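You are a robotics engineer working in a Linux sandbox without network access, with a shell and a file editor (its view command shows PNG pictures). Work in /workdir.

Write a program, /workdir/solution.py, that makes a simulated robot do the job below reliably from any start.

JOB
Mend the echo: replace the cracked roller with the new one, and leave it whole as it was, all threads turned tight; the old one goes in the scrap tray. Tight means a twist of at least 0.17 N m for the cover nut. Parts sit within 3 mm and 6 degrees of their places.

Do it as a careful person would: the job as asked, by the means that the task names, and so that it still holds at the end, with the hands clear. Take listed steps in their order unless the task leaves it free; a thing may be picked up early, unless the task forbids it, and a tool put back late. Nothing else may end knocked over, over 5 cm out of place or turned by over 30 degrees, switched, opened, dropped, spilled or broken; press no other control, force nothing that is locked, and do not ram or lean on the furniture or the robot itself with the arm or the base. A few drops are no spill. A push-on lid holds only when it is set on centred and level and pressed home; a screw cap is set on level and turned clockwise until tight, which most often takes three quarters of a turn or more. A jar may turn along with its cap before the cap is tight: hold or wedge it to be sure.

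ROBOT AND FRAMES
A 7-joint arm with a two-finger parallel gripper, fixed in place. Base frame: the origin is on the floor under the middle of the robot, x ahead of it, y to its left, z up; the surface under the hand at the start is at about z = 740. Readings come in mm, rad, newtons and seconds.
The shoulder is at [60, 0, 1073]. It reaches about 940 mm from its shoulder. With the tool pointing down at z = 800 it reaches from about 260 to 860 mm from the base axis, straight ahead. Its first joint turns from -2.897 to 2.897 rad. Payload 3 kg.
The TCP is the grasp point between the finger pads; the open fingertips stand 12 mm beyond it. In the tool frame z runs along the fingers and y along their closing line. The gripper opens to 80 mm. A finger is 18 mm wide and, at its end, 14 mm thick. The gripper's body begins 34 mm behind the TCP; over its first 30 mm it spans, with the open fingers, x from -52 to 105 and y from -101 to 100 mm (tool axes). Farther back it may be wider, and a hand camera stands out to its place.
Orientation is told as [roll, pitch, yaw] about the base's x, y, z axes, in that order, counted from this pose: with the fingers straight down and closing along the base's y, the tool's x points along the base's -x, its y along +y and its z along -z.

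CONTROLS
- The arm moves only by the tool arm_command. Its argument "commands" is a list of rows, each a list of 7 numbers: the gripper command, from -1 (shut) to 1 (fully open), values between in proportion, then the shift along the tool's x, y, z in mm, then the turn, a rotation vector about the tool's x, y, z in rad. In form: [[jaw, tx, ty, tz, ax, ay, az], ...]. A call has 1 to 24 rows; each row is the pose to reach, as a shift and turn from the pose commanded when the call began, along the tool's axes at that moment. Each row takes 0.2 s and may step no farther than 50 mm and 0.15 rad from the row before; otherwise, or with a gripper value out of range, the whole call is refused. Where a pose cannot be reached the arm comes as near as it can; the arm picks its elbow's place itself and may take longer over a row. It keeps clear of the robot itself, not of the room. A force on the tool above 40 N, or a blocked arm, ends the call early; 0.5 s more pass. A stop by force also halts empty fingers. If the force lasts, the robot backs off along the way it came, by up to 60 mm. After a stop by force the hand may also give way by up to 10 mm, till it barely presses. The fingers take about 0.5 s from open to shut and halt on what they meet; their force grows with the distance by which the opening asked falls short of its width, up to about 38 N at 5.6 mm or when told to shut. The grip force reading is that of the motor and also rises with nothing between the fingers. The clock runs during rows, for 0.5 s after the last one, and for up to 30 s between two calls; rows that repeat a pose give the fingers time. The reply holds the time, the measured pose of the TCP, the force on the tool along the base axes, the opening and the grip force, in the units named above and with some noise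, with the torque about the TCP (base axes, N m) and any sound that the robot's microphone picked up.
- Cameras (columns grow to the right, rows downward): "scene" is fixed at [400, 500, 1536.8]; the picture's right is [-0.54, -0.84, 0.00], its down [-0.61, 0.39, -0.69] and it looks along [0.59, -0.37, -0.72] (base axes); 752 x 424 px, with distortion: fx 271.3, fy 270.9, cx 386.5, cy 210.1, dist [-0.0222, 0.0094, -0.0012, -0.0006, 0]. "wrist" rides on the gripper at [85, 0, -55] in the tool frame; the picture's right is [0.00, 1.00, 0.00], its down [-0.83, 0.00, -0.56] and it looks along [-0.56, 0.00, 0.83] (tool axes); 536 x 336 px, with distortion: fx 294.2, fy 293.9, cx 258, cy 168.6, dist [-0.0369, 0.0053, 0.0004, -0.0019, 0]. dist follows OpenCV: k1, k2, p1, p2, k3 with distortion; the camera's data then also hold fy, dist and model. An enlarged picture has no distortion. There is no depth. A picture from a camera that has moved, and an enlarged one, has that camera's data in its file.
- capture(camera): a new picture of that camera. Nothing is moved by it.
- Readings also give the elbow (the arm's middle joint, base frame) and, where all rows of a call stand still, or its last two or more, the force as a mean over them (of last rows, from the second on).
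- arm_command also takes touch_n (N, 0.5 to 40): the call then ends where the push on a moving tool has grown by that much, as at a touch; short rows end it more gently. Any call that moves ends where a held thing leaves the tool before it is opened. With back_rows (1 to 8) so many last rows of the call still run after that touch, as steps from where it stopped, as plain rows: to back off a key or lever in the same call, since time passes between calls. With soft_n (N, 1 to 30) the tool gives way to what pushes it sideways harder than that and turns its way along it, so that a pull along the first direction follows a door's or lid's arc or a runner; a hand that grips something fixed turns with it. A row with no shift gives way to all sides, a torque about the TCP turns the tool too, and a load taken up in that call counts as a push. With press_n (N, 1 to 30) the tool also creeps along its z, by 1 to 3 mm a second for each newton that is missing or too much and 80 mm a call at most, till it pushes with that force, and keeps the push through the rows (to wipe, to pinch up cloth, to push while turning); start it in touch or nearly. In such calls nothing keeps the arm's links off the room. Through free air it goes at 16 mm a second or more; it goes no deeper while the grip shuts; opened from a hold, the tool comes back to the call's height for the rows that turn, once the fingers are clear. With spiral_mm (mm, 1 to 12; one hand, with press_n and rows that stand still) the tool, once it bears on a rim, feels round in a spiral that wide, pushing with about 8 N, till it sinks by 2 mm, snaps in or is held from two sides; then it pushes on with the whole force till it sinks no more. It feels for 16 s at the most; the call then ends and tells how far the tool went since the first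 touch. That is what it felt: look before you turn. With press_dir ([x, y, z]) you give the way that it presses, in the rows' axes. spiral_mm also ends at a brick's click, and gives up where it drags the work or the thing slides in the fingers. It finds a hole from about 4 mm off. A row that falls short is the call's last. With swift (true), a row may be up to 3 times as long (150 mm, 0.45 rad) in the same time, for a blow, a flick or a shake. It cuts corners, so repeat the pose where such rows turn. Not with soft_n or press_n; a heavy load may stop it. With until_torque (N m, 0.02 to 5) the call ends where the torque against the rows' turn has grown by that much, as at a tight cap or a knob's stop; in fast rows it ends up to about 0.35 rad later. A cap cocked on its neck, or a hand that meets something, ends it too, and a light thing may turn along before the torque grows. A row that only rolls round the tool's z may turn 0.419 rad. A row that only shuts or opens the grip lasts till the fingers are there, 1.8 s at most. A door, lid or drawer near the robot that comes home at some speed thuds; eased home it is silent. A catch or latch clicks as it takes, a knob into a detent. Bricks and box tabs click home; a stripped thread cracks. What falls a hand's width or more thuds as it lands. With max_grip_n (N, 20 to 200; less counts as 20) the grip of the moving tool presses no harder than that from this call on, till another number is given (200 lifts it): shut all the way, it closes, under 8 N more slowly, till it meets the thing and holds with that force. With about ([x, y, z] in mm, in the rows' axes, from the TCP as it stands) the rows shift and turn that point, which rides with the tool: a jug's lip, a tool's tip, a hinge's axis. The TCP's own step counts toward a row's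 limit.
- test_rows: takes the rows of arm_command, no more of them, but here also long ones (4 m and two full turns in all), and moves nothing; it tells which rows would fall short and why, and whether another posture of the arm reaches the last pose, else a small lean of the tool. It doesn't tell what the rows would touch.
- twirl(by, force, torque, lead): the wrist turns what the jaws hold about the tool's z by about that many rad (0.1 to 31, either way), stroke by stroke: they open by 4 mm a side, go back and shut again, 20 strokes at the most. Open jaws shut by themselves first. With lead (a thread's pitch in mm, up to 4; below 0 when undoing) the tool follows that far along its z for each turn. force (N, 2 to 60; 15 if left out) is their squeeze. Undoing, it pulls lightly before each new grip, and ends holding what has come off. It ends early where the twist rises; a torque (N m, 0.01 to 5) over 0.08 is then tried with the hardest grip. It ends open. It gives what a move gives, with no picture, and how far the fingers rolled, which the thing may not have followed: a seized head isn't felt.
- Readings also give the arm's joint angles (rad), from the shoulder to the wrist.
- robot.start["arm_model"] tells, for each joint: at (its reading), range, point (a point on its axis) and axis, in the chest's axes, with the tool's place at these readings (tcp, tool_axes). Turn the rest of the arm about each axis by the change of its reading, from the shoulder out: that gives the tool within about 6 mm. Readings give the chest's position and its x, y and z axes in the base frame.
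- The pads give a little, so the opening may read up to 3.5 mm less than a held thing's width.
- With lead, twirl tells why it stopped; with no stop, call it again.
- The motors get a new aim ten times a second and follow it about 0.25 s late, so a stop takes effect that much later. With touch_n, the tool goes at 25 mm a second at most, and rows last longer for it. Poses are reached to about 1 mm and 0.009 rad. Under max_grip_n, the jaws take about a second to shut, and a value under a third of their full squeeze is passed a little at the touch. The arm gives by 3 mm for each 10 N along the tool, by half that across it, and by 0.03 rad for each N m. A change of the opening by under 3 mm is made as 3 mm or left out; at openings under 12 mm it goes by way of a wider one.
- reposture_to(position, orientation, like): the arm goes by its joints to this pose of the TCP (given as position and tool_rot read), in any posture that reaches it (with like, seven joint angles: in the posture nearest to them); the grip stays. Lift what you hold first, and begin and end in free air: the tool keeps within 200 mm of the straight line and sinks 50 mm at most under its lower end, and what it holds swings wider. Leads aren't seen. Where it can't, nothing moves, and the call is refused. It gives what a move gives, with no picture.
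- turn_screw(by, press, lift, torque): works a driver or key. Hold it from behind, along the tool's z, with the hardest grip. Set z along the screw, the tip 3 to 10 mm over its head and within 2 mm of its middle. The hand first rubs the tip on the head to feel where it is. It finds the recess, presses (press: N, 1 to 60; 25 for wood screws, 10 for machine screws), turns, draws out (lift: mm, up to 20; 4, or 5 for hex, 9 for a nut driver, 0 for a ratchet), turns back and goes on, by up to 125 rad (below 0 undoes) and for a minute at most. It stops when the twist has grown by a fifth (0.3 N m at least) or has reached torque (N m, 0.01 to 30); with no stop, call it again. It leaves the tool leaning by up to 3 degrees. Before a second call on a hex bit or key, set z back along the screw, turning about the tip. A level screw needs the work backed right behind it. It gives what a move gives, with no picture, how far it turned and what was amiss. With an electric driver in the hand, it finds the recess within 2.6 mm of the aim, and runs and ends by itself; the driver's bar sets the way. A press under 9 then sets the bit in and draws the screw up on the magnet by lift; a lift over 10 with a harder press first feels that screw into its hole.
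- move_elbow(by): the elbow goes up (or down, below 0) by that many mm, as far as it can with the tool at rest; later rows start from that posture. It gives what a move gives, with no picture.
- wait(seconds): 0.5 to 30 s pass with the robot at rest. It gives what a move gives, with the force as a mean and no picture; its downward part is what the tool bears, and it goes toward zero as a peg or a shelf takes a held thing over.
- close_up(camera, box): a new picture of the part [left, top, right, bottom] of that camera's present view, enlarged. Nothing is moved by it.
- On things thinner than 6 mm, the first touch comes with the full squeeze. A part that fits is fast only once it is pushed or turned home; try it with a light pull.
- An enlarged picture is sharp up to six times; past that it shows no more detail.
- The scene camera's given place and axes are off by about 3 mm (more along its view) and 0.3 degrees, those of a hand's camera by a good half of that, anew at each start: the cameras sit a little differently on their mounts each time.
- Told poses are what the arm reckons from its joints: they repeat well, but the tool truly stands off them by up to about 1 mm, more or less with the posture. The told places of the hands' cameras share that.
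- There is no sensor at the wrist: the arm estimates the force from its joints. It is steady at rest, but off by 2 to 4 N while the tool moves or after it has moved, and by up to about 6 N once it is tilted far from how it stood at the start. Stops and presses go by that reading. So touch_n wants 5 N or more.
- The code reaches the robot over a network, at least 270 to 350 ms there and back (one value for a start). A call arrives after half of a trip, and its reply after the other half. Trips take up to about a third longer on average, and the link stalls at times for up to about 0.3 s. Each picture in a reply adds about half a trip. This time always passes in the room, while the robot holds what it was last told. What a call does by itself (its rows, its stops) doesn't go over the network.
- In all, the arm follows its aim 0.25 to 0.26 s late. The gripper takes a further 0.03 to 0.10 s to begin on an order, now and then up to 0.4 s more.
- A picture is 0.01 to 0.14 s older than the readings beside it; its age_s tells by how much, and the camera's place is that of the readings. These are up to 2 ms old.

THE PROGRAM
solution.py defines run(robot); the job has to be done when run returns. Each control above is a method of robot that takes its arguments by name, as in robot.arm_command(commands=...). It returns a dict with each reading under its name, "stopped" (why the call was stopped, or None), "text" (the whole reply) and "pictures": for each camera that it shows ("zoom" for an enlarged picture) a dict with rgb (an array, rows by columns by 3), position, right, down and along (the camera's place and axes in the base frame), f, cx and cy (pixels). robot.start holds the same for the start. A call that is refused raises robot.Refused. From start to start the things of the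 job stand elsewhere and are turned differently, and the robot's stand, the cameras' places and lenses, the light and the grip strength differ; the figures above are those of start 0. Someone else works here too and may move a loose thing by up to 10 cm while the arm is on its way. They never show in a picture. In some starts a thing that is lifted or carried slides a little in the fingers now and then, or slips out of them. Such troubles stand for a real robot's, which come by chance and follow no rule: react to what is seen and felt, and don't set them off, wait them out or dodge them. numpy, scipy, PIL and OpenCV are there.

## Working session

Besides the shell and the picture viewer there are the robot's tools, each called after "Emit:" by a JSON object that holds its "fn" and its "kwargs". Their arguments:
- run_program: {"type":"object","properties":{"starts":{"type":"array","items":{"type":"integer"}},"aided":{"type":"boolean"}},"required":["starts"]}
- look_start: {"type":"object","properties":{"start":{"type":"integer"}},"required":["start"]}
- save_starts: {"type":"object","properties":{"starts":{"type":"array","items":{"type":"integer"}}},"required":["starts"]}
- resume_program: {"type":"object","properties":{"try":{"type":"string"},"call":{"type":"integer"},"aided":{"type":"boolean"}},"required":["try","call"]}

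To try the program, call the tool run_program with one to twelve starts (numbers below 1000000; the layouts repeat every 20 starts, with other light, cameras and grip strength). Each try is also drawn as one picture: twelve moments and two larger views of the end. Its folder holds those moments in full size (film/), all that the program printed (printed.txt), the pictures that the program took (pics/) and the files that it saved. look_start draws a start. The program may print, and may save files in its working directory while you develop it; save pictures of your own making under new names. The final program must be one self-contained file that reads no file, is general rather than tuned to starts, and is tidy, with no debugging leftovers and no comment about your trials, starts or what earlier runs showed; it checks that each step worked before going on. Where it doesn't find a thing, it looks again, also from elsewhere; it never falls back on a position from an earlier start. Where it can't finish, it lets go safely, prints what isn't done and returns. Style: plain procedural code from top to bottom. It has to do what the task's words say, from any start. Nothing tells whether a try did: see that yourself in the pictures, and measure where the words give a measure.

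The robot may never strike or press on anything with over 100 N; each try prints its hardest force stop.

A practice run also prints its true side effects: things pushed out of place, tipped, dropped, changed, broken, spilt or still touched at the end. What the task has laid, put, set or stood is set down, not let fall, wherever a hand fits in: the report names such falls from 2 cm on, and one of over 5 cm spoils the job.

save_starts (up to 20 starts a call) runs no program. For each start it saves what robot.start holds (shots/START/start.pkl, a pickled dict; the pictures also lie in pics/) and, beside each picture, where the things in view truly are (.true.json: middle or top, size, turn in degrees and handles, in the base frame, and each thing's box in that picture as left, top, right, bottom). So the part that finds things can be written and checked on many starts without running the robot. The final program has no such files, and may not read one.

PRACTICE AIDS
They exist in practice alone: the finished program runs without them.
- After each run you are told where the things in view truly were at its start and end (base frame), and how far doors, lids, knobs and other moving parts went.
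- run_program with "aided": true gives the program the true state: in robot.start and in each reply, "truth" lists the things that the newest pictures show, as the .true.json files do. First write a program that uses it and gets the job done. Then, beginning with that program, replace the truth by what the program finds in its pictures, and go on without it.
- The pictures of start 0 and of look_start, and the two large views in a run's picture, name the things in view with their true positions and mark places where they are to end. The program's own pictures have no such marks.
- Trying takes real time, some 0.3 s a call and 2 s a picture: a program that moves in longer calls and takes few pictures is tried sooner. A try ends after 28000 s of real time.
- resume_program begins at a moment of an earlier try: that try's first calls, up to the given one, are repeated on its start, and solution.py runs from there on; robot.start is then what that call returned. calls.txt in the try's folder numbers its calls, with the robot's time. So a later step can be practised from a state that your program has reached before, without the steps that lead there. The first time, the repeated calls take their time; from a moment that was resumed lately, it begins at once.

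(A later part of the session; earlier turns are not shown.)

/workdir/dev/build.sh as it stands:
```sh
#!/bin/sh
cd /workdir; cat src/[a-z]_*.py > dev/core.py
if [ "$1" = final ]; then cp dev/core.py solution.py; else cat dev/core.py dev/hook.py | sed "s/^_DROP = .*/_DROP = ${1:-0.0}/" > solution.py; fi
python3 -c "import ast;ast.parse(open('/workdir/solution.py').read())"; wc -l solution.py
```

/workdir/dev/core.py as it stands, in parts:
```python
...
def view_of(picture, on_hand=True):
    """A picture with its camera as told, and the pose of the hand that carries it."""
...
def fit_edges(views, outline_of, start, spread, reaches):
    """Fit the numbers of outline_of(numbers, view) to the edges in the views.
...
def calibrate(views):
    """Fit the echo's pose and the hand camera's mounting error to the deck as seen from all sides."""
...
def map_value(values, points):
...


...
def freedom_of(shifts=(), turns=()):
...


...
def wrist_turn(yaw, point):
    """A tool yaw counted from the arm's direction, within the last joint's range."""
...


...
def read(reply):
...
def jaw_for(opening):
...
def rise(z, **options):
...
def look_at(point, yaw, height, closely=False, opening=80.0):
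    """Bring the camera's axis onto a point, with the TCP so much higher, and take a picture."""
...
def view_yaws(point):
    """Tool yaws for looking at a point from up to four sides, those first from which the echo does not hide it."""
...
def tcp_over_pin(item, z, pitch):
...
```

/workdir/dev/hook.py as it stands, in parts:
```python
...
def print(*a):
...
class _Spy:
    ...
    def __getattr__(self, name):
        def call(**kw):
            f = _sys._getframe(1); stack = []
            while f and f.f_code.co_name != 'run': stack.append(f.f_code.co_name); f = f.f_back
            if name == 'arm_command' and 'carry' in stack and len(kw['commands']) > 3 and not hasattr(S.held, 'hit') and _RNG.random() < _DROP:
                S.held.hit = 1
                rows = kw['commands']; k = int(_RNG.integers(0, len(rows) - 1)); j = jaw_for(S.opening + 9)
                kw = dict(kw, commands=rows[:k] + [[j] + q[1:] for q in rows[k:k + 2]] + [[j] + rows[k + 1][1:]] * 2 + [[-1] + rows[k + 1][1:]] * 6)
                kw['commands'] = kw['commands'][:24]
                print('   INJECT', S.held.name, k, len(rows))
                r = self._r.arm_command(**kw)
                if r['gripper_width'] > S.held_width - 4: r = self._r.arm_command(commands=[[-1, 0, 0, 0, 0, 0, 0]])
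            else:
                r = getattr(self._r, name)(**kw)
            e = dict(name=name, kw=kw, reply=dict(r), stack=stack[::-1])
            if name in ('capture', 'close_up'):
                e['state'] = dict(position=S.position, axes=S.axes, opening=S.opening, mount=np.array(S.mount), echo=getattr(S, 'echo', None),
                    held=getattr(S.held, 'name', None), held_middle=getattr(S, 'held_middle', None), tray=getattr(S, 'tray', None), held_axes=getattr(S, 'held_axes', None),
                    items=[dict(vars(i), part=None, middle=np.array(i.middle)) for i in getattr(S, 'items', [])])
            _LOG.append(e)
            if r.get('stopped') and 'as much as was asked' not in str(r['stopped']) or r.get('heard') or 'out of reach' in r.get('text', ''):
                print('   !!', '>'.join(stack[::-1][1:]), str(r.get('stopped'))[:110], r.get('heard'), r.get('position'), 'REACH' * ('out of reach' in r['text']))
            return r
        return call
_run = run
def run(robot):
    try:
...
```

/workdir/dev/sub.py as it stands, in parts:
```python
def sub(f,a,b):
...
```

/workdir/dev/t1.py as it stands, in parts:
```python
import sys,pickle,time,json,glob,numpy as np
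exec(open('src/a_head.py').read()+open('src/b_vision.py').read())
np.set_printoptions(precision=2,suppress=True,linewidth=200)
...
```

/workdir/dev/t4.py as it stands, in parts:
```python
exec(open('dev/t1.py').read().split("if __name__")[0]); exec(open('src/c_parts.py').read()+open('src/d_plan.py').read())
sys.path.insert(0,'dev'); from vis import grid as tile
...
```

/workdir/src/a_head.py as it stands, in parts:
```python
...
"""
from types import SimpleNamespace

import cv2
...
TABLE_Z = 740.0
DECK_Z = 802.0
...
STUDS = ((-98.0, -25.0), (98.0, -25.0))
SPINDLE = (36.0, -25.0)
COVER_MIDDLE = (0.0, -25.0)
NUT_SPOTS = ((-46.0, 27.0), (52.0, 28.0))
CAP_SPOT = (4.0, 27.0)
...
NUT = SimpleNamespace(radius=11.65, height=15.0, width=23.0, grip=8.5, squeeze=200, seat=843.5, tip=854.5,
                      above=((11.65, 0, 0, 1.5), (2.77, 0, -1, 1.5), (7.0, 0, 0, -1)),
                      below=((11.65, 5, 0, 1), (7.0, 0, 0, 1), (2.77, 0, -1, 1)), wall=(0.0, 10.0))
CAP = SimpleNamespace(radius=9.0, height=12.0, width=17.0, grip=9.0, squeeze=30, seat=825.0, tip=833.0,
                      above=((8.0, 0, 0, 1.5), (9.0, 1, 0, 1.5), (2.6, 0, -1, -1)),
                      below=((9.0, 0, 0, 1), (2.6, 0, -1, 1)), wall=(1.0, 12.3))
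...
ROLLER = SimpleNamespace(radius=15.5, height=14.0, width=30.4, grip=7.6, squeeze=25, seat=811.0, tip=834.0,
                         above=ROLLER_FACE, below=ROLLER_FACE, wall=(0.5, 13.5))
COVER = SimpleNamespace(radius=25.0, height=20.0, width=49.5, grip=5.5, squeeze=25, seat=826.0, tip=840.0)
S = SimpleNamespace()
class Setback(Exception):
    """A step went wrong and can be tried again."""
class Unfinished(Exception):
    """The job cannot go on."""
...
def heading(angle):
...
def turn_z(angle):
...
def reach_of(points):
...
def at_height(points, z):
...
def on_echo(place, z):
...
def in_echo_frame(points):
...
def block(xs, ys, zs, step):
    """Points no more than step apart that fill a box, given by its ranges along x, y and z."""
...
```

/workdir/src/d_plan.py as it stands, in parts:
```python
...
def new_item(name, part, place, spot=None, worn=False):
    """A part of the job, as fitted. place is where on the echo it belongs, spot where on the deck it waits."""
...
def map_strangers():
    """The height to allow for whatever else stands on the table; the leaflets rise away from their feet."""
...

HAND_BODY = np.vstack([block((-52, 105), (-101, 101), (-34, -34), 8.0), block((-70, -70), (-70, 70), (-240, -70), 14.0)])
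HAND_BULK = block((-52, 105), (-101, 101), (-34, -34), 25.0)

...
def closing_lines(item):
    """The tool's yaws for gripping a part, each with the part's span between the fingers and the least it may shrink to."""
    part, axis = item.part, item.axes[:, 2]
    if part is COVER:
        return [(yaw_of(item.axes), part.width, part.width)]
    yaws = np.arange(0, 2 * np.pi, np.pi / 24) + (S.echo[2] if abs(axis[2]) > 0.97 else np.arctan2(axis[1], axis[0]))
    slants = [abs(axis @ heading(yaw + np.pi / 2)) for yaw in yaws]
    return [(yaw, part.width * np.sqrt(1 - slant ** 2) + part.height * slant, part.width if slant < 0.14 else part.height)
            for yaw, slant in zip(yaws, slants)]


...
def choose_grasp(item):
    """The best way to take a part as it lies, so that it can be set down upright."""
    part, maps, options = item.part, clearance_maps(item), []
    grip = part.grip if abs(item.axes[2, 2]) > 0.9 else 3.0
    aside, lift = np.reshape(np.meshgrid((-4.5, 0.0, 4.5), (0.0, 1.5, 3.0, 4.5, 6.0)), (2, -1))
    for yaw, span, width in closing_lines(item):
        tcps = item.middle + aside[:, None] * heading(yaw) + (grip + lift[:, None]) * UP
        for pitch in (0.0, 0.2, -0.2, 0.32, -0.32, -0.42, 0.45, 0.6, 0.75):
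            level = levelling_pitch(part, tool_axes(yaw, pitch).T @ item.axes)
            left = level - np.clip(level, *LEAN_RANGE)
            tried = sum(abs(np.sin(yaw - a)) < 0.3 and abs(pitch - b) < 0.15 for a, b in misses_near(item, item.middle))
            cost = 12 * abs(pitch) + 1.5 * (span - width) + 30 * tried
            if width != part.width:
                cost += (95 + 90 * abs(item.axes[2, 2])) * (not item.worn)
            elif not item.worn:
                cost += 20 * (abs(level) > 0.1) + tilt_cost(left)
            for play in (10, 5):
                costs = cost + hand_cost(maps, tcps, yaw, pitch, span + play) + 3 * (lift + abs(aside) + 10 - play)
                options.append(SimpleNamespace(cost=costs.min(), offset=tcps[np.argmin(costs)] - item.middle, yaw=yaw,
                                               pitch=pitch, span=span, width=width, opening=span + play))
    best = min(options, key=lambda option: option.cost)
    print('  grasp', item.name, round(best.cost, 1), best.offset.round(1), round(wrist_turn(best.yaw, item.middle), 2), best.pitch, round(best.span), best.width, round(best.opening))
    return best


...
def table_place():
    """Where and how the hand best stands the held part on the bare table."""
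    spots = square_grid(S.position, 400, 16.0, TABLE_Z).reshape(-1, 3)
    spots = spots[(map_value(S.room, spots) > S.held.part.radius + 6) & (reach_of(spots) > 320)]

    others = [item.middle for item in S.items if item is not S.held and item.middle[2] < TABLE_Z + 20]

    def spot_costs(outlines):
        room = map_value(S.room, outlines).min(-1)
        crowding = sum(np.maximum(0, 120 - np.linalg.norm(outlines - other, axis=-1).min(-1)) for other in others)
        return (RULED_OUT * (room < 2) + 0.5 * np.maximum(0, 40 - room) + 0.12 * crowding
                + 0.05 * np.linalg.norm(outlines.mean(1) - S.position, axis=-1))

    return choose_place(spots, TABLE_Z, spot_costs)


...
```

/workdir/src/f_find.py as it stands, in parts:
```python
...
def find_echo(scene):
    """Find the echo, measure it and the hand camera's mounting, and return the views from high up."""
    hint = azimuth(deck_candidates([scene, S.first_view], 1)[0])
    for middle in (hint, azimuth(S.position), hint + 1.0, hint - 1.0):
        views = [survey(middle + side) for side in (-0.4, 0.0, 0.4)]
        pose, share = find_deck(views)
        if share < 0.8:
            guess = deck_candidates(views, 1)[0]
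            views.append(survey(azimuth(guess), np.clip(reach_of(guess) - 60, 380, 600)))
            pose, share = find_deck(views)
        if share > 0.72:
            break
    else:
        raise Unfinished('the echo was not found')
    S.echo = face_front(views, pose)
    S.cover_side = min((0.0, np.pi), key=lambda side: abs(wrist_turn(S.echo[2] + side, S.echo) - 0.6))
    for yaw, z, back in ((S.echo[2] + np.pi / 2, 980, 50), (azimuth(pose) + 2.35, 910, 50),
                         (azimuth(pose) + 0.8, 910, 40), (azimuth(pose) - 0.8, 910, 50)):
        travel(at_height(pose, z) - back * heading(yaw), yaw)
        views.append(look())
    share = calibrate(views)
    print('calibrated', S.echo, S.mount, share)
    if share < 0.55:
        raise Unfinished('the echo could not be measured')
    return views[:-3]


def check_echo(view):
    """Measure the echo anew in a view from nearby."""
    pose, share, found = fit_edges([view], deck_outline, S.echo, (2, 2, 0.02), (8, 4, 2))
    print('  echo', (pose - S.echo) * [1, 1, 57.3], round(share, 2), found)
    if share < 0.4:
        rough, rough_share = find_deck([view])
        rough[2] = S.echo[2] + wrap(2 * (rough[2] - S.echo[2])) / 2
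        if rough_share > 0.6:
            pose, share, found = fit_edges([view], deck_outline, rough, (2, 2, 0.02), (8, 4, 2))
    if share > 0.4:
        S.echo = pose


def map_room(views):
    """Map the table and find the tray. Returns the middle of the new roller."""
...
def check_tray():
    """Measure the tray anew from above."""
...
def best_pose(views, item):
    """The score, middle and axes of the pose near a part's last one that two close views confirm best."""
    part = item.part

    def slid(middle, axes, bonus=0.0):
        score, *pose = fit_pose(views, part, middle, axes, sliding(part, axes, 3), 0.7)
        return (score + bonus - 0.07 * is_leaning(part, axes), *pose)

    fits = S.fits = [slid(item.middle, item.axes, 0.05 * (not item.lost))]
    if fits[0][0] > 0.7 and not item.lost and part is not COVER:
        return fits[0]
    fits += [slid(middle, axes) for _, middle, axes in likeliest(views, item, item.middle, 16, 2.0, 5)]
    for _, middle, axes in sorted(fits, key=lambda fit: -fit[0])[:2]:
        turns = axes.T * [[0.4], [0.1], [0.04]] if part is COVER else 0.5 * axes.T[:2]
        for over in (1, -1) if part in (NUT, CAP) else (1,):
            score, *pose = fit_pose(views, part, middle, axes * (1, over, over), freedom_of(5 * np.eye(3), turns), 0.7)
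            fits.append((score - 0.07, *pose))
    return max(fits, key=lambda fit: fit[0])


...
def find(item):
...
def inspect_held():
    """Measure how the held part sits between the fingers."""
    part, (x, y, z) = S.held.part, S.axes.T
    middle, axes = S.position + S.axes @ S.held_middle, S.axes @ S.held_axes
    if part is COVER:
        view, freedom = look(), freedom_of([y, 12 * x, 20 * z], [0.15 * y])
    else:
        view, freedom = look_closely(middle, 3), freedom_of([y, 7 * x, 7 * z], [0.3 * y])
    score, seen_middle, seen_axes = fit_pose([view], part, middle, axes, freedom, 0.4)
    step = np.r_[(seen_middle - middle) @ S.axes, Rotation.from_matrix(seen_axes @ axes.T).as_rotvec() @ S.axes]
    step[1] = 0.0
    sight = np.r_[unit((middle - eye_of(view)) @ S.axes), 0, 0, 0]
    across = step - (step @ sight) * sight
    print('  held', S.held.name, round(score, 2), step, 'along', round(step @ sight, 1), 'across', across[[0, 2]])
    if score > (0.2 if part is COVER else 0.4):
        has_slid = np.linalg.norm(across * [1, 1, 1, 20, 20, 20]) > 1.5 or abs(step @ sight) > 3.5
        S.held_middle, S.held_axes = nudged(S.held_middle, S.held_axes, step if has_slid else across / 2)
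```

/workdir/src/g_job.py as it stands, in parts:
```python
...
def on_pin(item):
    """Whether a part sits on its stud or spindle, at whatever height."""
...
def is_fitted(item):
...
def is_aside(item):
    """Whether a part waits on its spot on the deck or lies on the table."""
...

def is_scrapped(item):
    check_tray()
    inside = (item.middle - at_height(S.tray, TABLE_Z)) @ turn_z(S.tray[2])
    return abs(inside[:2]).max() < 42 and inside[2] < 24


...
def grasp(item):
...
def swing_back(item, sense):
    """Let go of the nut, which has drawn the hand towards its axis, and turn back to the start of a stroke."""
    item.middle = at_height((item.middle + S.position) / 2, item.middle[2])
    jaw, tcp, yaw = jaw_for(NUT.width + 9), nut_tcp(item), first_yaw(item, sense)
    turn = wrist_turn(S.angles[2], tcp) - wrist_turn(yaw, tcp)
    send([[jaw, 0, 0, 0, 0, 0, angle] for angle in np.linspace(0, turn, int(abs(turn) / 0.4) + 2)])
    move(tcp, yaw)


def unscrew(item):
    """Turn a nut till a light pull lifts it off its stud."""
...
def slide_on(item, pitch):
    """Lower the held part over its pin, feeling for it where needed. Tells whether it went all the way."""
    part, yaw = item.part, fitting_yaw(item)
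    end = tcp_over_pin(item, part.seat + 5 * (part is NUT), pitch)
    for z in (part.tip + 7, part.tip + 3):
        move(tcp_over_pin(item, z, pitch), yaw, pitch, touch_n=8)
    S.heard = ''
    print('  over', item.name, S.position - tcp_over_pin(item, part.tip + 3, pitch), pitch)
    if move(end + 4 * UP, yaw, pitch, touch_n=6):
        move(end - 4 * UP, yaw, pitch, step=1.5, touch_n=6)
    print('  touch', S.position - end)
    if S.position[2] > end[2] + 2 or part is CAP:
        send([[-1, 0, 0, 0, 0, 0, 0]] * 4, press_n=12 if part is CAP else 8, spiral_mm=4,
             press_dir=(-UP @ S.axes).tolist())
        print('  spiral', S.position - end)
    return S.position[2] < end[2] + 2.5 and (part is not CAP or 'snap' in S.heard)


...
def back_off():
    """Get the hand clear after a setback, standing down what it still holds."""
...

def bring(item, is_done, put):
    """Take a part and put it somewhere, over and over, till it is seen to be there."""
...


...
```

View /workdir/pics/a.png

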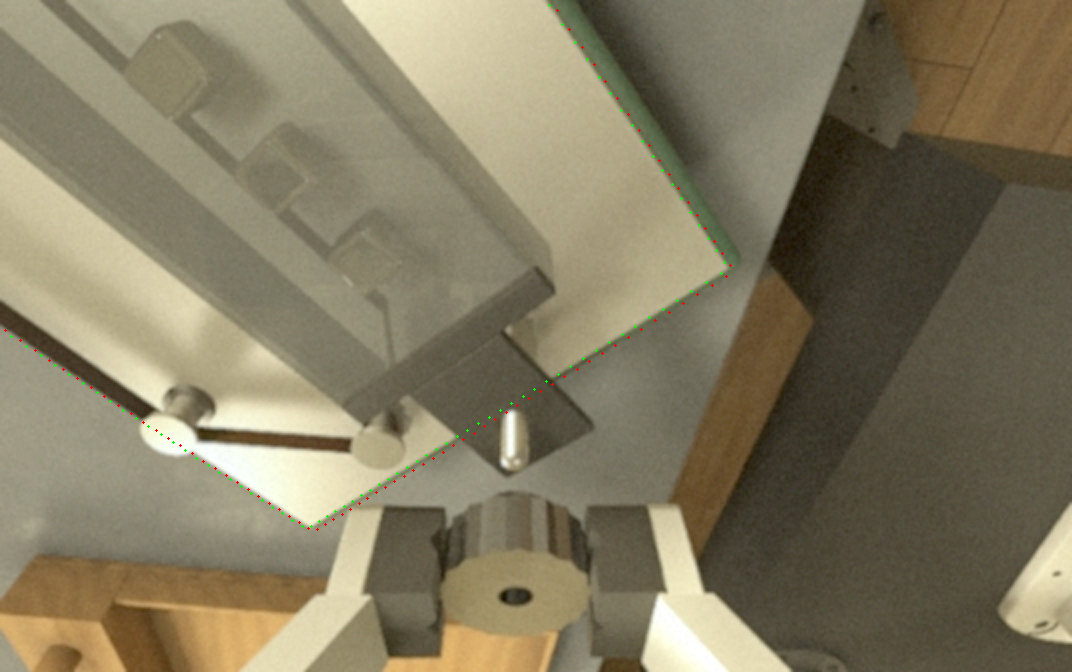

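```bash
cd /workdir && cp -r src src_v22 && cat dev/sub.py && cat > /tmp/ed.py <<'EOF'
exec(open('dev/sub.py').read())
import re,glob
# debugging prints move to the hook
for f in glob.glob('src/*.py'):
    s=open(f).read()
    s=re.sub(r"^ *print\('(  |calibrated|roller)[^\n]*\n","",s,flags=re.M)
    open(f,'w').write(s)
sub('src/f_find.py',"fits = S.fits = [","fits = [")
sub('src/f_find.py',"freedom_of([y, 12 * x, 20 * z], [0.15 * y])","freedom_of([3 * y, 12 * x, 20 * z], [0.15 * y])")
sub('src/f_find.py',"freedom_of([y, 7 * x, 7 * z], [0.3 * y])","freedom_of([3 * y, 7 * x, 7 * z], [0.3 * y])")
sub('src/f_find.py',"abs(step @ sight) > 3.5","abs(step @ sight) > 5")
sub('src/f_find.py','''    """Measure how the held part sits between the fingers."""''','''    """Measure how the held part sits between the fingers. A shift along the line of sight is the least sure."""''')
sub('src/f_find.py','''    pose, share, found = fit_edges([view], deck_outline, S.echo, (2, 2, 0.02), (8, 4, 2))''','''    pose, share, _ = fit_edges([view], deck_outline, S.echo, (2, 2, 0.02), (8, 4, 2))''')
sub('src/f_find.py','''            pose, share, found = fit_edges([view], deck_outline, rough''','''            pose, share, _ = fit_edges([view], deck_outline, rough''')
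sub('src/f_find.py','''    share = calibrate(views)
    if share < 0.55:''','''    if calibrate(views) < 0.55:''')
sub('src/d_plan.py','''    """The tool's yaws for gripping a part, each with the part's span between the fingers and the least it may shrink to."""''',
'''    """The tool's yaws for gripping a part, each with its span between the fingers and the least that may shrink to."""''')
sub('src/d_plan.py','''    slants = [abs(axis @ heading(yaw + np.pi / 2)) for yaw in yaws]
    return [(yaw, part.width * np.sqrt(1 - slant ** 2) + part.height * slant, part.width if slant < 0.14 else part.height)
            for yaw, slant in zip(yaws, slants)]''','''    slants = np.arcsin(np.minimum([abs(axis @ heading(yaw + np.pi / 2)) for yaw in yaws], 1))
    spans = part.width * np.cos(slants) + part.height * np.sin(slants)
    return zip(yaws, spans, np.where(slants < 0.14, part.width, part.height))''')
sub('src/d_plan.py','''    best = min(options, key=lambda option: option.cost)
    return best''','''    return min(options, key=lambda option: option.cost)''')
sub('src/d_plan.py','''HAND_BODY = np.vstack([block((-52, 105), (-101, 101), (-34, -34), 8.0), block((-70, -70), (-70, 70), (-240, -70), 14.0)])''',
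'''HAND_BODY = np.vstack([block((-52, 105), (-101, 101), (-34, -34), 8.0),
                       block((-70, -70), (-70, 70), (-240, -70), 14.0)])''')
sub('src/d_plan.py','''    spots = spots[(map_value(S.room, spots) > S.held.part.radius + 6) & (reach_of(spots) > 320)]

''','''    spots = spots[(map_value(S.room, spots) > S.held.part.radius + 6) & (reach_of(spots) > 320)]
''')
g='src/g_job.py'
sub(g,'''def is_scrapped(item):
    check_tray()
    inside = (item.middle - at_height(S.tray, TABLE_Z)) @ turn_z(S.tray[2])
    return abs(inside[:2]).max() < 42 and inside[2] < 24
''','''def in_tray(item):
    inside = (item.middle - at_height(S.tray, TABLE_Z)) @ turn_z(S.tray[2])
    return abs(inside[:2]).max() < 42 and inside[2] < 24


def is_scrapped(item):
    check_tray()
    return in_tray(item)
''')
sub(g,'''    item.middle = at_height((item.middle + S.position) / 2, item.middle[2])
''','''    if np.linalg.norm(in_echo_frame(S.position)[:2] - item.place) > 5:
        raise Setback('the cover nut is not on its stud')
    item.middle = at_height((item.middle + S.position) / 2, item.middle[2])
''')
sub(g,'''    return S.position[2] < end[2] + 2.5 and (part is not CAP or 'snap' in S.heard)''',
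'''    off = S.position - end
    return np.linalg.norm(off[:2]) < 5 and -4.5 < off[2] < 2.5 and (part is not CAP or 'snap' in S.heard)''')
s=open(g).read()
s=s[:s.index('def bring(')]+'''def take_stock():
    """After a setback, see how the echo and its cover stand now."""
    middle = on_echo((0, 0), DECK_Z)
    check_echo(look_at(middle, view_yaws(middle)[0], 190))
    for item in S.items:
        if item.part is COVER:
            find(item)


def bring(item, is_done, put):
    """Take a part and put it somewhere, over and over, till it is seen to be there."""
    troubled = False
    for _ in range(16):
        try:
            if troubled:
                troubled = False
                back_off()
                take_stock()
            find(item)
            if is_done(item):
                return
            item.fast = False
            if item.part is NUT and on_pin(item):
                unscrew(item)
            else:
                grasp(item)
            put()
        except (Setback, S.robot.Refused) as reason:
            print(f'Trying again: {reason}')
            troubled = True
    raise Unfinished(f'the {item.name} could not be put in its place')


def take_cover_off(cover, nuts):
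    for nut in nuts:
        try:
            bring(nut, is_off, set_aside)
        except Missing:
            if nut.fast:
                raise
            print('A cover nut is out of sight; it may lie under the cover.')
    for item in (cover, *nuts):
        if item.lost or not is_aside(item):
            bring(item, is_aside, set_aside)


def put_cover_on(cover, nuts):
    """Fit the cover and its nuts, and begin anew if the cover has left its place meanwhile."""
    for _ in range(3):
        bring(cover, is_fitted, fit)
        for nut in nuts:
            bring(nut, lambda item: is_fitted(item) or not is_fitted(cover), fit)
        find(cover)
        if all(map(is_fitted, (cover, *nuts))):
            return
        take_cover_off(cover, nuts)
    raise Unfinished('the head cover does not stay in its place')


def mend():
    views = find_echo(view_of(S.robot.start['pictures']['scene'], on_hand=False))
    new_middle = map_room(views)
    nuts = [new_item('cover nut', NUT, stud, spot) for stud, spot in zip(STUDS, NUT_SPOTS)]
    cover = new_item('head cover', COVER, COVER_MIDDLE)
    cap = new_item('roller cap', CAP, SPINDLE, CAP_SPOT)
    old = new_item('cracked roller', ROLLER, SPINDLE, worn=True)
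    new = new_item('new roller', ROLLER, SPINDLE)
    new.middle = new_middle
    S.items = [*nuts, cover, cap, old, new]
    map_strangers()
    take_cover_off(cover, nuts)
    bring(cap, is_aside, set_aside)
    bring(old, is_scrapped, scrap)
    bring(new, is_fitted, fit)
    bring(cap, is_fitted, fit)
    put_cover_on(cover, nuts)
    bring(old, is_scrapped, scrap)


def withdraw():
    """Stand down whatever is still held, in the tray if nowhere else, and take the hand clear."""
    for put in (set_aside, set_aside, scrap):
        if S.held is not None:
            with suppress(Setback, Unfinished, S.robot.Refused):
                put()
    with suppress(Setback, Unfinished, S.robot.Refused):
        back_off()
        rise(1000.0)


def run(robot):
    S.robot, S.items, S.held, S.mount, S.heard = robot, [], None, np.zeros(6), ''
    read(robot.start)
    S.jaw, S.first_view = jaw_for(S.opening), view_of(robot.start['pictures']['wrist'])
    try:
        mend()
        print('The new roller is in, the echo is closed and the cracked roller is in the scrap tray.')
    except (Unfinished, Setback, robot.Refused) as reason:
        undone = [item.name for item in S.items if not (in_tray if item.worn else is_fitted)(item)]
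        print(f'Not done: {reason}. Not in place: {", ".join(undone if S.items else ["new roller", "cracked roller"])}.')
    withdraw()
'''
open(g,'w').write(s)
sub('src/a_head.py',"from types import SimpleNamespace\n","from contextlib import suppress\nfrom types import SimpleNamespace\n")
EOF
python3 /tmp/ed.py; grep -n "print(" src/*.py; awk 'length>120{print FILENAME": "FNR": "length}' src/*.py
```

```text
def sub(f,a,b):
    f='/workdir/'+f
    s=open(f).read(); assert s.count(a)==1,(f,a,s.count(a)); open(f,'w').write(s.replace(a,b))
src/g_job.py:283:            print(f'Trying again: {reason}')
src/g_job.py:295:            print('A cover nut is out of sight; it may lie under the cover.')
src/g_job.py:351:        print('The new roller is in, the echo is closed and the cracked roller is in the scrap tray.')
src/g_job.py:354:        print(f'Not done: {reason}. Not in place: {", ".join(undone if S.items else ["new roller", "cracked roller"])}.')
src/g_job.py: 354: 121
```

```bash
cd /workdir && cat > /tmp/ed.py <<'EOF'
exec(open('dev/sub.py').read())
sub('src/g_job.py','''        print(f'Not done: {reason}. Not in place: {", ".join(undone if S.items else ["new roller", "cracked roller"])}.')
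''','''        print(f'Not done: {reason}. Not in place:', ', '.join(undone) if S.items else 'both rollers')
''')
s=open('dev/hook.py').read()
s=s.replace("_run = run\n",'''def _wrap(name, before, after):
    inner = globals()[name]
    def outer(*a, **k):
        b = before(*a, **k) if before else None
        r = inner(*a, **k)
        print('  ' + name, *after(r, b, *a, **k))
        return r
    globals()[name] = outer
_tilt = lambda axes: round(np.degrees(np.arccos(np.clip(axes[2, 2], -1, 1))))
_wrap('best_pose', None, lambda r, b, views, item: (item.name, round(r[0], 2), r[1], r[1] - item.middle, 'tilt', _tilt(r[2])))
_wrap('calibrate', None, lambda r, b, views: (S.echo, S.mount, r))
_wrap('check_echo', lambda v: S.echo, lambda r, b, v: ((S.echo - b) * [1, 1, 57.3],))
_wrap('choose_grasp', None, lambda r, b, item: (item.name, round(r.cost, 1), r.offset, round(wrist_turn(r.yaw, item.middle), 2), r.pitch, round(r.span), r.width))
_wrap('choose_place', None, lambda r, b, *a: (S.held.name, round(r[0], 1), r[1], round(wrist_turn(r[2], r[1]), 2), round(r[3], 2)))
_wrap('inspect_held', lambda: S.held_middle, lambda r, b: (S.held.name, S.held_middle - b))
_wrap('slide_on', None, lambda r, b, item, pitch: (item.name, r, S.position - tcp_over_pin(item, item.part.seat + 5 * (item.part is NUT), pitch), pitch))
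_wrap('likeliest', None, lambda r, b, views, item, around, half, *a: (item.name, half, *[f"| {g[0]:.2f} {g[1].round()} {g[2][2, 2]:.1f}" for g in r if half > 30]))
_run = run
''')
s=s.replace("stack.append(f.f_code.co_name); f = f.f_back","stack += [f.f_code.co_name] * (f.f_code.co_name != 'outer'); f = f.f_back")
open('dev/hook.py','w').write(s)
EOF
python3 /tmp/ed.py; dev/build.sh; python3 -m pyflakes dev/core.py 2>&1 | head
```

```text
1506 solution.py
python3.13: No module named pyflakes
```

Emit:
{"fn": "run_program", "kwargs": {"starts": [105,112,113,114,115,116,117,118,119]}}

```text
start 105: the program ran to its end; ended at 896 s after 424 calls; force stops 0; side effects: none; picture: runs/023_start105/film.png
truly, at the start (base frame, mm): tape echo middle [616.0, 295.0, 794.0], turned -45.0 degrees; new roller middle [509.0, 153.0, 747.0], turned 70.0 degrees; head cover middle [602.0, 282.0, 826.0], turned -45.0 degrees; cover nut middle [533.0, 351.0, 844.0], turned -45.0 degrees; cover nut middle [671.0, 212.0, 844.0], turned -45.0 degrees; scrap tray top [834.0, 134.0, 744.0], turned -45.0 degrees
truly, at the end (base frame, mm): tape echo middle [615.0, 294.0, 794.0], turned -45.0 degrees; head cover middle [602.0, 280.0, 826.0], turned -46.0 degrees; cover nut middle [532.0, 351.0, 844.0], turned 80.0 degrees; cover nut middle [670.0, 211.0, 844.0], turned -43.0 degrees; cracked roller middle [832.0, 134.0, 751.0], turned -61.0 degrees; scrap tray top [835.0, 134.0, 744.0], turned -45.0 degrees; scrap tray middle [835.0, 134.0, 753.0], turned -45.0 degrees; echo leaflet middle [870.0, 391.0, 873.0], turned -48.0 degrees
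[421 t=891.5] The new roller is in, the echo is closed and the cracked roller is in the scrap tray.

start 112: the program ran to its end; ended at 896 s after 420 calls; force stops 0; side effects: none; picture: runs/023_start112/film.png
truly, at the start (base frame, mm): tape echo middle [590.0, 407.0, 794.0], turned -44.0 degrees; new roller middle [388.0, 383.0, 747.0], turned 180.0 degrees; head cover middle [576.0, 393.0, 826.0], turned -44.0 degrees; cover nut middle [506.0, 461.0, 844.0], turned -44.0 degrees; cover nut middle [647.0, 325.0, 844.0], turned -44.0 degrees; scrap tray top [764.0, 276.0, 744.0], turned -45.0 degrees; scrap tray middle [764.0, 276.0, 753.0], turned -45.0 degrees
truly, at the end (base frame, mm): tape echo middle [589.0, 406.0, 794.0], turned -44.0 degrees; head cover middle [575.0, 392.0, 826.0], turned -44.0 degrees; cover nut middle [505.0, 460.0, 844.0], turned -96.0 degrees; cover nut middle [646.0, 324.0, 844.0], turned -78.0 degrees; cracked roller middle [763.0, 281.0, 751.0], turned 45.0 degrees; scrap tray top [764.0, 276.0, 744.0], turned -45.0 degrees; scrap tray middle [764.0, 276.0, 753.0], turned -45.0 degrees; echo leaflet middle [793.0, 575.0, 873.0], turned -49.0 degrees
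[417 t=892.3] The new roller is in, the echo is closed and the cracked roller is in the scrap tray.

start 113: the program ran to its end; ended at 908 s after 420 calls; force stops 0; side effects: none; picture: runs/023_start113/film.png
truly, at the start (base frame, mm): tape echo middle [586.0, 143.0, 794.0], turned -37.0 degrees; new roller middle [434.0, 279.0, 747.0], turned 34.0 degrees; head cover middle [574.0, 127.0, 826.0], turned -37.0 degrees; cover nut middle [496.0, 187.0, 844.0], turned -37.0 degrees; cover nut middle [652.0, 68.0, 844.0], turned -37.0 degrees; scrap tray top [765.0, 20.0, 744.0], turned 148.0 degrees; echo leaflet middle [824.0, 280.0, 873.0], turned -52.0 degrees
truly, at the end (base frame, mm): tape echo middle [585.0, 142.0, 794.0], turned -37.0 degrees; head cover middle [573.0, 127.0, 826.0], turned -37.0 degrees; cover nut middle [495.0, 186.0, 844.0], turned -64.0 degrees; cover nut middle [651.0, 67.0, 844.0], turned -54.0 degrees; cracked roller middle [759.0, 28.0, 751.0], turned 43.0 degrees; scrap tray top [766.0, 20.0, 744.0], turned 148.0 degrees; scrap tray middle [766.0, 20.0, 753.0], turned 148.0 degrees; echo leaflet middle [824.0, 280.0, 873.0], turned -52.0 degrees
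[417 t=903.4] The new roller is in, the echo is closed and the cracked roller is in the scrap tray.

start 114: the program ran to its end; ended at 921 s after 426 calls; force stops 0; side effects: none; picture: runs/023_start114/film.png
truly, at the start (base frame, mm): tape echo middle [586.0, 262.0, 794.0], turned -36.0 degrees; new roller middle [451.0, 146.0, 747.0], turned -24.0 degrees; head cover middle [574.0, 246.0, 826.0], turned -36.0 degrees; cover nut middle [495.0, 304.0, 844.0], turned -36.0 degrees; cover nut middle [653.0, 188.0, 844.0], turned -36.0 degrees; scrap tray top [774.0, 109.0, 744.0], turned -79.0 degrees
truly, at the end (base frame, mm): tape echo middle [585.0, 261.0, 794.0], turned -36.0 degrees; head cover middle [574.0, 245.0, 826.0], turned -37.0 degrees; cover nut middle [494.0, 303.0, 844.0], turned -50.0 degrees; cover nut middle [652.0, 187.0, 844.0], turned 117.0 degrees; cracked roller middle [770.0, 118.0, 751.0], turned -41.0 degrees; scrap tray top [775.0, 109.0, 744.0], turned -79.0 degrees; scrap tray middle [775.0, 109.0, 753.0], turned -79.0 degrees; echo leaflet middle [867.0, 323.0, 873.0], turned -38.0 degrees
[423 t=916.8] The new roller is in, the echo is closed and the cracked roller is in the scrap tray.

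start 115: the program ran to its end; ended at 900 s after 425 calls; force stops 0; side effects: none; picture: runs/023_start115/film.png
truly, at the start (base frame, mm): tape echo middle [465.0, 279.0, 794.0], turned -33.0 degrees; new roller middle [457.0, 21.0, 747.0], turned 147.0 degrees; head cover middle [454.0, 262.0, 826.0], turned -33.0 degrees; cover nut middle [372.0, 316.0, 844.0], turned -33.0 degrees; cover nut middle [536.0, 209.0, 844.0], turned -33.0 degrees; scrap tray top [577.0, 42.0, 744.0], turned -29.0 degrees; caddy middle [222.0, 434.0, 766.0], turned -45.0 degrees
truly, at the end (base frame, mm): tape echo middle [464.0, 277.0, 794.0], turned -33.0 degrees; new roller middle [483.0, 241.0, 811.0], turned 177.0 degrees; head cover middle [453.0, 261.0, 826.0], turned -33.0 degrees; cover nut middle [371.0, 314.0, 844.0], turned 93.0 degrees; cover nut middle [535.0, 207.0, 844.0], turned -70.0 degrees; cracked roller middle [580.0, 45.0, 751.0], turned -74.0 degrees; scrap tray top [577.0, 42.0, 744.0], turned -29.0 degrees; scrap tray middle [577.0, 42.0, 753.0], turned -29.0 degrees
[422 t=895.4] The new roller is in, the echo is closed and the cracked roller is in the scrap tray.

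start 116: the program ran to its end; ended at 924 s after 427 calls; force stops 0; side effects: none; picture: runs/023_start116/film.png
truly, at the start (base frame, mm): tape echo middle [546.0, 460.0, 794.0], turned -9.0 degrees; new roller middle [311.0, 418.0, 747.0], turned -81.0 degrees; head cover middle [543.0, 440.0, 826.0], turned -9.0 degrees; cover nut middle [446.0, 456.0, 844.0], turned -9.0 degrees; cover nut middle [640.0, 425.0, 844.0], turned -9.0 degrees; scrap tray top [424.0, 238.0, 744.0], turned -76.0 degrees; caddy middle [222.0, 576.0, 766.0], turned -45.0 degrees; scrap tray middle [424.0, 238.0, 753.0], turned -76.0 degrees
truly, at the end (base frame, mm): tape echo middle [546.0, 458.0, 794.0], turned -9.0 degrees; new roller middle [578.0, 433.0, 811.0], turned -54.0 degrees; head cover middle [543.0, 439.0, 826.0], turned -9.0 degrees; cover nut middle [446.0, 454.0, 844.0], turned -33.0 degrees; cover nut middle [639.0, 424.0, 844.0], turned 125.0 degrees; cracked roller middle [427.0, 242.0, 751.0], turned -31.0 degrees; scrap tray top [424.0, 238.0, 744.0], turned -76.0 degrees; scrap tray middle [424.0, 238.0, 753.0], turned -76.0 degrees
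[424 t=919.6] The new roller is in, the echo is closed and the cracked roller is in the scrap tray.

start 117: the program ran to its end; ended at 970 s after 445 calls; force stops 0; side effects: none; picture: runs/023_start117/film.png
truly, at the start (base frame, mm): tape echo middle [178.0, 459.0, 794.0], turned 46.0 degrees; new roller middle [-28.0, 510.0, 747.0], turned -169.0 degrees; head cover middle [192.0, 446.0, 826.0], turned 46.0 degrees; cover nut middle [124.0, 375.0, 844.0], turned 46.0 degrees; cover nut middle [260.0, 516.0, 844.0], turned 46.0 degrees; scrap tray top [395.0, 585.0, 744.0], turned 0.0 degrees
truly, at the end (base frame, mm): tape echo middle [178.0, 458.0, 794.0], turned 46.0 degrees; head cover middle [192.0, 444.0, 826.0], turned 46.0 degrees; cover nut middle [124.0, 374.0, 844.0], turned 18.0 degrees; cover nut middle [261.0, 515.0, 844.0], turned -142.0 degrees; cracked roller middle [393.0, 587.0, 751.0], turned 45.0 degrees; scrap tray top [395.0, 585.0, 744.0], turned 0.0 degrees; scrap tray middle [395.0, 585.0, 753.0], turned 0.0 degrees; echo leaflet middle [198.0, 841.0, 873.0], turned 3.0 degrees
[442 t=965.4] The new roller is in, the echo is closed and the cracked roller is in the scrap tray.

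start 118: the program ran to its end; ended at 964 s after 435 calls; force stops 0; side effects: none; picture: runs/023_start118/film.png
truly, at the start (base frame, mm): tape echo middle [542.0, 448.0, 794.0], turned -47.0 degrees; new roller middle [369.0, 410.0, 747.0], turned 36.0 degrees; head cover middle [528.0, 435.0, 826.0], turned -47.0 degrees; cover nut middle [595.0, 363.0, 844.0], turned -47.0 degrees; scrap tray top [656.0, 134.0, 744.0], turned 25.0 degrees; scrap tray middle [656.0, 134.0, 753.0], turned 25.0 degrees
truly, at the end (base frame, mm): tape echo middle [541.0, 447.0, 794.0], turned -47.0 degrees; head cover middle [527.0, 434.0, 826.0], turned -47.0 degrees; cover nut middle [460.0, 505.0, 844.0], turned -78.0 degrees; cover nut middle [594.0, 362.0, 844.0], turned 111.0 degrees; cracked roller middle [657.0, 140.0, 751.0], turned -65.0 degrees; scrap tray top [656.0, 134.0, 744.0], turned 25.0 degrees; scrap tray middle [656.0, 134.0, 753.0], turned 25.0 degrees
[432 t=959.2] The new roller is in, the echo is closed and the cracked roller is in the scrap tray.

start 119: the program ran to its end; ended at 889 s after 426 calls; force stops 0; side effects: none; picture: runs/023_start119/film.png
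truly, at the start (base frame, mm): tape echo middle [743.0, 233.0, 794.0], turned -50.0 degrees; new roller middle [454.0, 199.0, 747.0], turned 30.0 degrees; head cover middle [728.0, 220.0, 826.0], turned -50.0 degrees; cover nut middle [666.0, 296.0, 844.0], turned -50.0 degrees; cover nut middle [791.0, 145.0, 844.0], turned -50.0 degrees; scrap tray top [580.0, 93.0, 744.0], turned 106.0 degrees; scrap tray middle [580.0, 93.0, 753.0], turned 106.0 degrees; caddy middle [293.0, 434.0, 766.0], turned -45.0 degrees
truly, at the end (base frame, mm): tape echo middle [742.0, 232.0, 794.0], turned -50.0 degrees; new roller middle [750.0, 192.0, 811.0], turned 23.0 degrees; head cover middle [727.0, 220.0, 826.0], turned -50.0 degrees; cover nut middle [665.0, 295.0, 844.0], turned 81.0 degrees; cover nut middle [790.0, 144.0, 844.0], turned -81.0 degrees; cracked roller middle [583.0, 98.0, 751.0], turned -29.0 degrees; scrap tray top [580.0, 93.0, 744.0], turned 106.0 degrees; scrap tray middle [580.0, 93.0, 753.0], turned 106.0 degrees
[423 t=885.3] The new roller is in, the echo is closed and the cracked roller is in the scrap tray.
```

```bash
cd /workdir; for r in runs/023_*; do echo "== $r"; grep -h "Trying\|slide_on\|inspect_held\|Trace" $r/log.txt | grep -v '!!' | cut -c1-140 | awk '{$1="";$2="";print}' | tr '\n' ';' | sed 's/  */ /g; s/inspect_held/ih/g; s/slide_on/so/g'; echo; grep "best_pose head" $r/log.txt | tail -1; done; python3 dev/t31.py '023*'
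```

```text
== runs/023_start105
 ih new roller [-0.14 0.01 -0.19]; so new roller True [-0.25 -0.31 0.09] 0.0; ih roller cap [-0.08 0.02 -0.11]; so roller cap True [ 0.03 0.65 -0.79] 0.0; ih head cover [-0.74 0. 3.09]; so head cover True [ 0.21 0.15 -2.59] 0.0; ih cover nut [0.07 0. 0.1 ]; so cover nut True [-0.73 0.4 -0.09] 0.0; ih cover nut [0.13 0.02 0.18]; so cover nut True [-0.32 0.2 0.17] 0.0;
[414 t=870.3]   best_pose head cover 0.72 [601.92 280.64 826.  ] [-0.41 -0.62  0.  ] tilt 0
== runs/023_start112
 ih new roller [ 0.15 -0. 0.21]; so new roller True [ 0.95 -0.56 -0.41] 0.0; ih roller cap [-0.18 -0. -0.25]; so roller cap True [ 1.27 0.31 -0.82] 0.0; ih head cover [ 0.08 -0. 0.11]; so head cover True [0. 0.45 0.58] 0.0; ih cover nut [-0.09 -0. -0.12]; so cover nut True [-0.33 -0.36 0.24] 0.0; ih cover nut [-0.08 0. -0.11]; so cover nut True [-0.03 -0.08 -0.07] 0.0;
[410 t=871.9]   best_pose head cover 0.66 [575.14 393.29 826.  ] [-0.31 -0.49  0.  ] tilt 0
== runs/023_start113
 ih new roller [0.11 0. 0.15]; so new roller True [ 0.25 0.32 -0.05] 0.0; ih roller cap [-0.16 0. -0.22]; so roller cap True [-0.4 0.01 -0.12] 0.0; ih head cover [ 0.22 -0. 0.3 ]; so head cover True [0.02 0.14 0.3 ] 0.0; ih cover nut [ 0.02 -0. 0.03]; so cover nut True [-0.39 -0.14 -0.62] 0.0; ih cover nut [-0.03 0. -0.04]; so cover nut True [-0.59 -0.01 0.05] 0.0;
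[410 t=881.7]   best_pose head cover 0.68 [573.09 126.8  826.  ] [-0.15 -0.26  0.  ] tilt 0
== runs/023_start114
 ih new roller [-0.14 0. -0.18]; so new roller True [ 0.1 0.21 -0.42] 0.0; ih roller cap [0.06 0. 0.07]; so roller cap True [ 0.21 0.39 -0.57] 0.0; ih head cover [0.05 0. 0.06]; so head cover True [-0.41 0.38 0.24] 0.0; ih cover nut [0.07 0. 0.08]; so cover nut True [-0. 0.15 -0.13] 0.0; ih cover nut [ 0.09 -0. 0.12]; so cover nut True [-0.42 0.07 -0.2 ] 0.0;
[416 t=895.1]   best_pose head cover 0.63 [573.76 244.85 826.  ] [-0.16 -0.44  0.  ] tilt 0
== runs/023_start115
 ih new roller [-0. 0. -0.01]; so new roller True [ 0.11 0.32 -0.49] 0.0; ih roller cap [-0.35 0. -0.48]; so roller cap True [-0.06 0.62 -0.12] 0.0; ih head cover [-0.1 0. -0.14]; so head cover True [0.61 0.19 0.44] 0.0; ih cover nut [-0.25 -0. -0.35]; so cover nut True [-0.53 -0.1 0.36] 0.0; ih cover nut [-0.02 -0. -0.03]; so cover nut True [-0.34 0.4 0.05] 0.0;
[415 t=875.5]   best_pose head cover 0.69 [453.82 260.52 826.  ] [-0.67 -1.11  0.  ] tilt 0
== runs/023_start116
 ih new roller [0.73 0. 3.63]; so new roller True [-0.76 -1.13 0.27] 0.0; ih roller cap [-0.08 -0. -0.11]; so roller cap True [-0.02 0.8 -0.56] 0.0; ih head cover [-0.01 -0. -0.02]; so head cover True [-0.39 0.77 0.21] 0.0; ih cover nut [0.12 0. 0.16]; so cover nut True [-0.27 -0.05 -0.24] 0.0; ih cover nut [0.15 0. 0.2 ]; so cover nut True [-0.03 -0.22 -0.27] 0.0;
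[416 t=896.9]   best_pose head cover 0.68 [543.47 437.13 826.  ] [-0.42 -1.01  0.  ] tilt 0
== runs/023_start117
 ih new roller [-0.02 0. -0.03]; so new roller True [ 0.58 -0.33 0.32] 0.0; ih roller cap [-0.14 -0. -0.19]; so roller cap True [ 0.64 0.01 -0.67] 0.0; ih head cover [0.22 0. 0.31]; so head cover True [0.3 0.09 0.29] 0.0; ih cover nut [-0.03 -0. -0.04]; so cover nut True [-0.33 -0.39 -0.31] 0.0; ih cover nut [ 0.16 -0. 0.22]; so cover nut True [-0.2 -0.49 -0.17] 0.0;
[435 t=943.9]   best_pose head cover 0.7 [191.87 444.74 826.  ] [ 0.16 -0.4   0.  ] tilt 0
== runs/023_start118
 ih new roller [-0.04 -0. -0.06]; so new roller True [ 0.01 -0.32 -0.45] 0.0; ih roller cap [-0.1 -0. -0.13]; so roller cap True [ 0.59 0.01 -0.26] 0.0; ih head cover [0.06 0. 0.08]; so head cover True [-0.09 0.11 0.42] 0.0; ih cover nut [-0.04 -0. -0.05]; so cover nut True [-0.28 -0.45 0.28] 0.0; ih cover nut [-0.3 0. -0.37]; so cover nut True [-0.19 -0.08 -0.5 ] 0.0;
[425 t=939.3]   best_pose head cover 0.7 [526.2 434.6 826. ] [-0.58 -0.24  0.  ] tilt 0
== runs/023_start119
 ih new roller [-0.05 0. -0.06]; so new roller True [0.23 0.15 0.16] 0.0; ih roller cap [-0.11 0.01 -0.15]; so roller cap True [ 0.93 0.51 -0.44] 0.0; ih head cover [ 0.1 -0. 0.14]; so head cover True [-0.41 0.17 0.67] 0.0; ih cover nut [0.14 0.01 0.19]; so cover nut True [-0.47 -0.11 -0.06] 0.0; ih cover nut [-0.1 0.01 -0.13]; so cover nut True [-0.27 0.25 -0.24] 0.0;
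[416 t=864.9]   best_pose head cover 0.71 [726.9 220.4 826. ] [-0.26 -0.31  0.  ] tilt 0
023_start105 u13:1.2 u12:1.5 t15:1.3 t15:1.6
023_start112 u12:1.5 u12:1.5 t15:1.2 t15:1.2
023_start113 u12:1.2 u12:1.7 t15:1.5 t15:1.2
023_start114 u12:1.4 u13:1.6 t15:1.3 t15:1.5
023_start115 u13:1.3 u12:1.2 t15:1.5 t15:1.2
023_start116 u12:1.7 u13:1.6 t15:2.1 t15:1.6
023_start117 u12:1.2 u13:1.0 t15:1.1 t15:1.5
023_start118 u12:1.4 u13:1.5 t15:1.9 t15:1.2
023_start119 u13:1.0 u12:1.1 t15:1.1 t15:1.2
('u', '') 223
('t', '') 216
('t', 'the torque grew by the amount asked; the commanded p') 54
```

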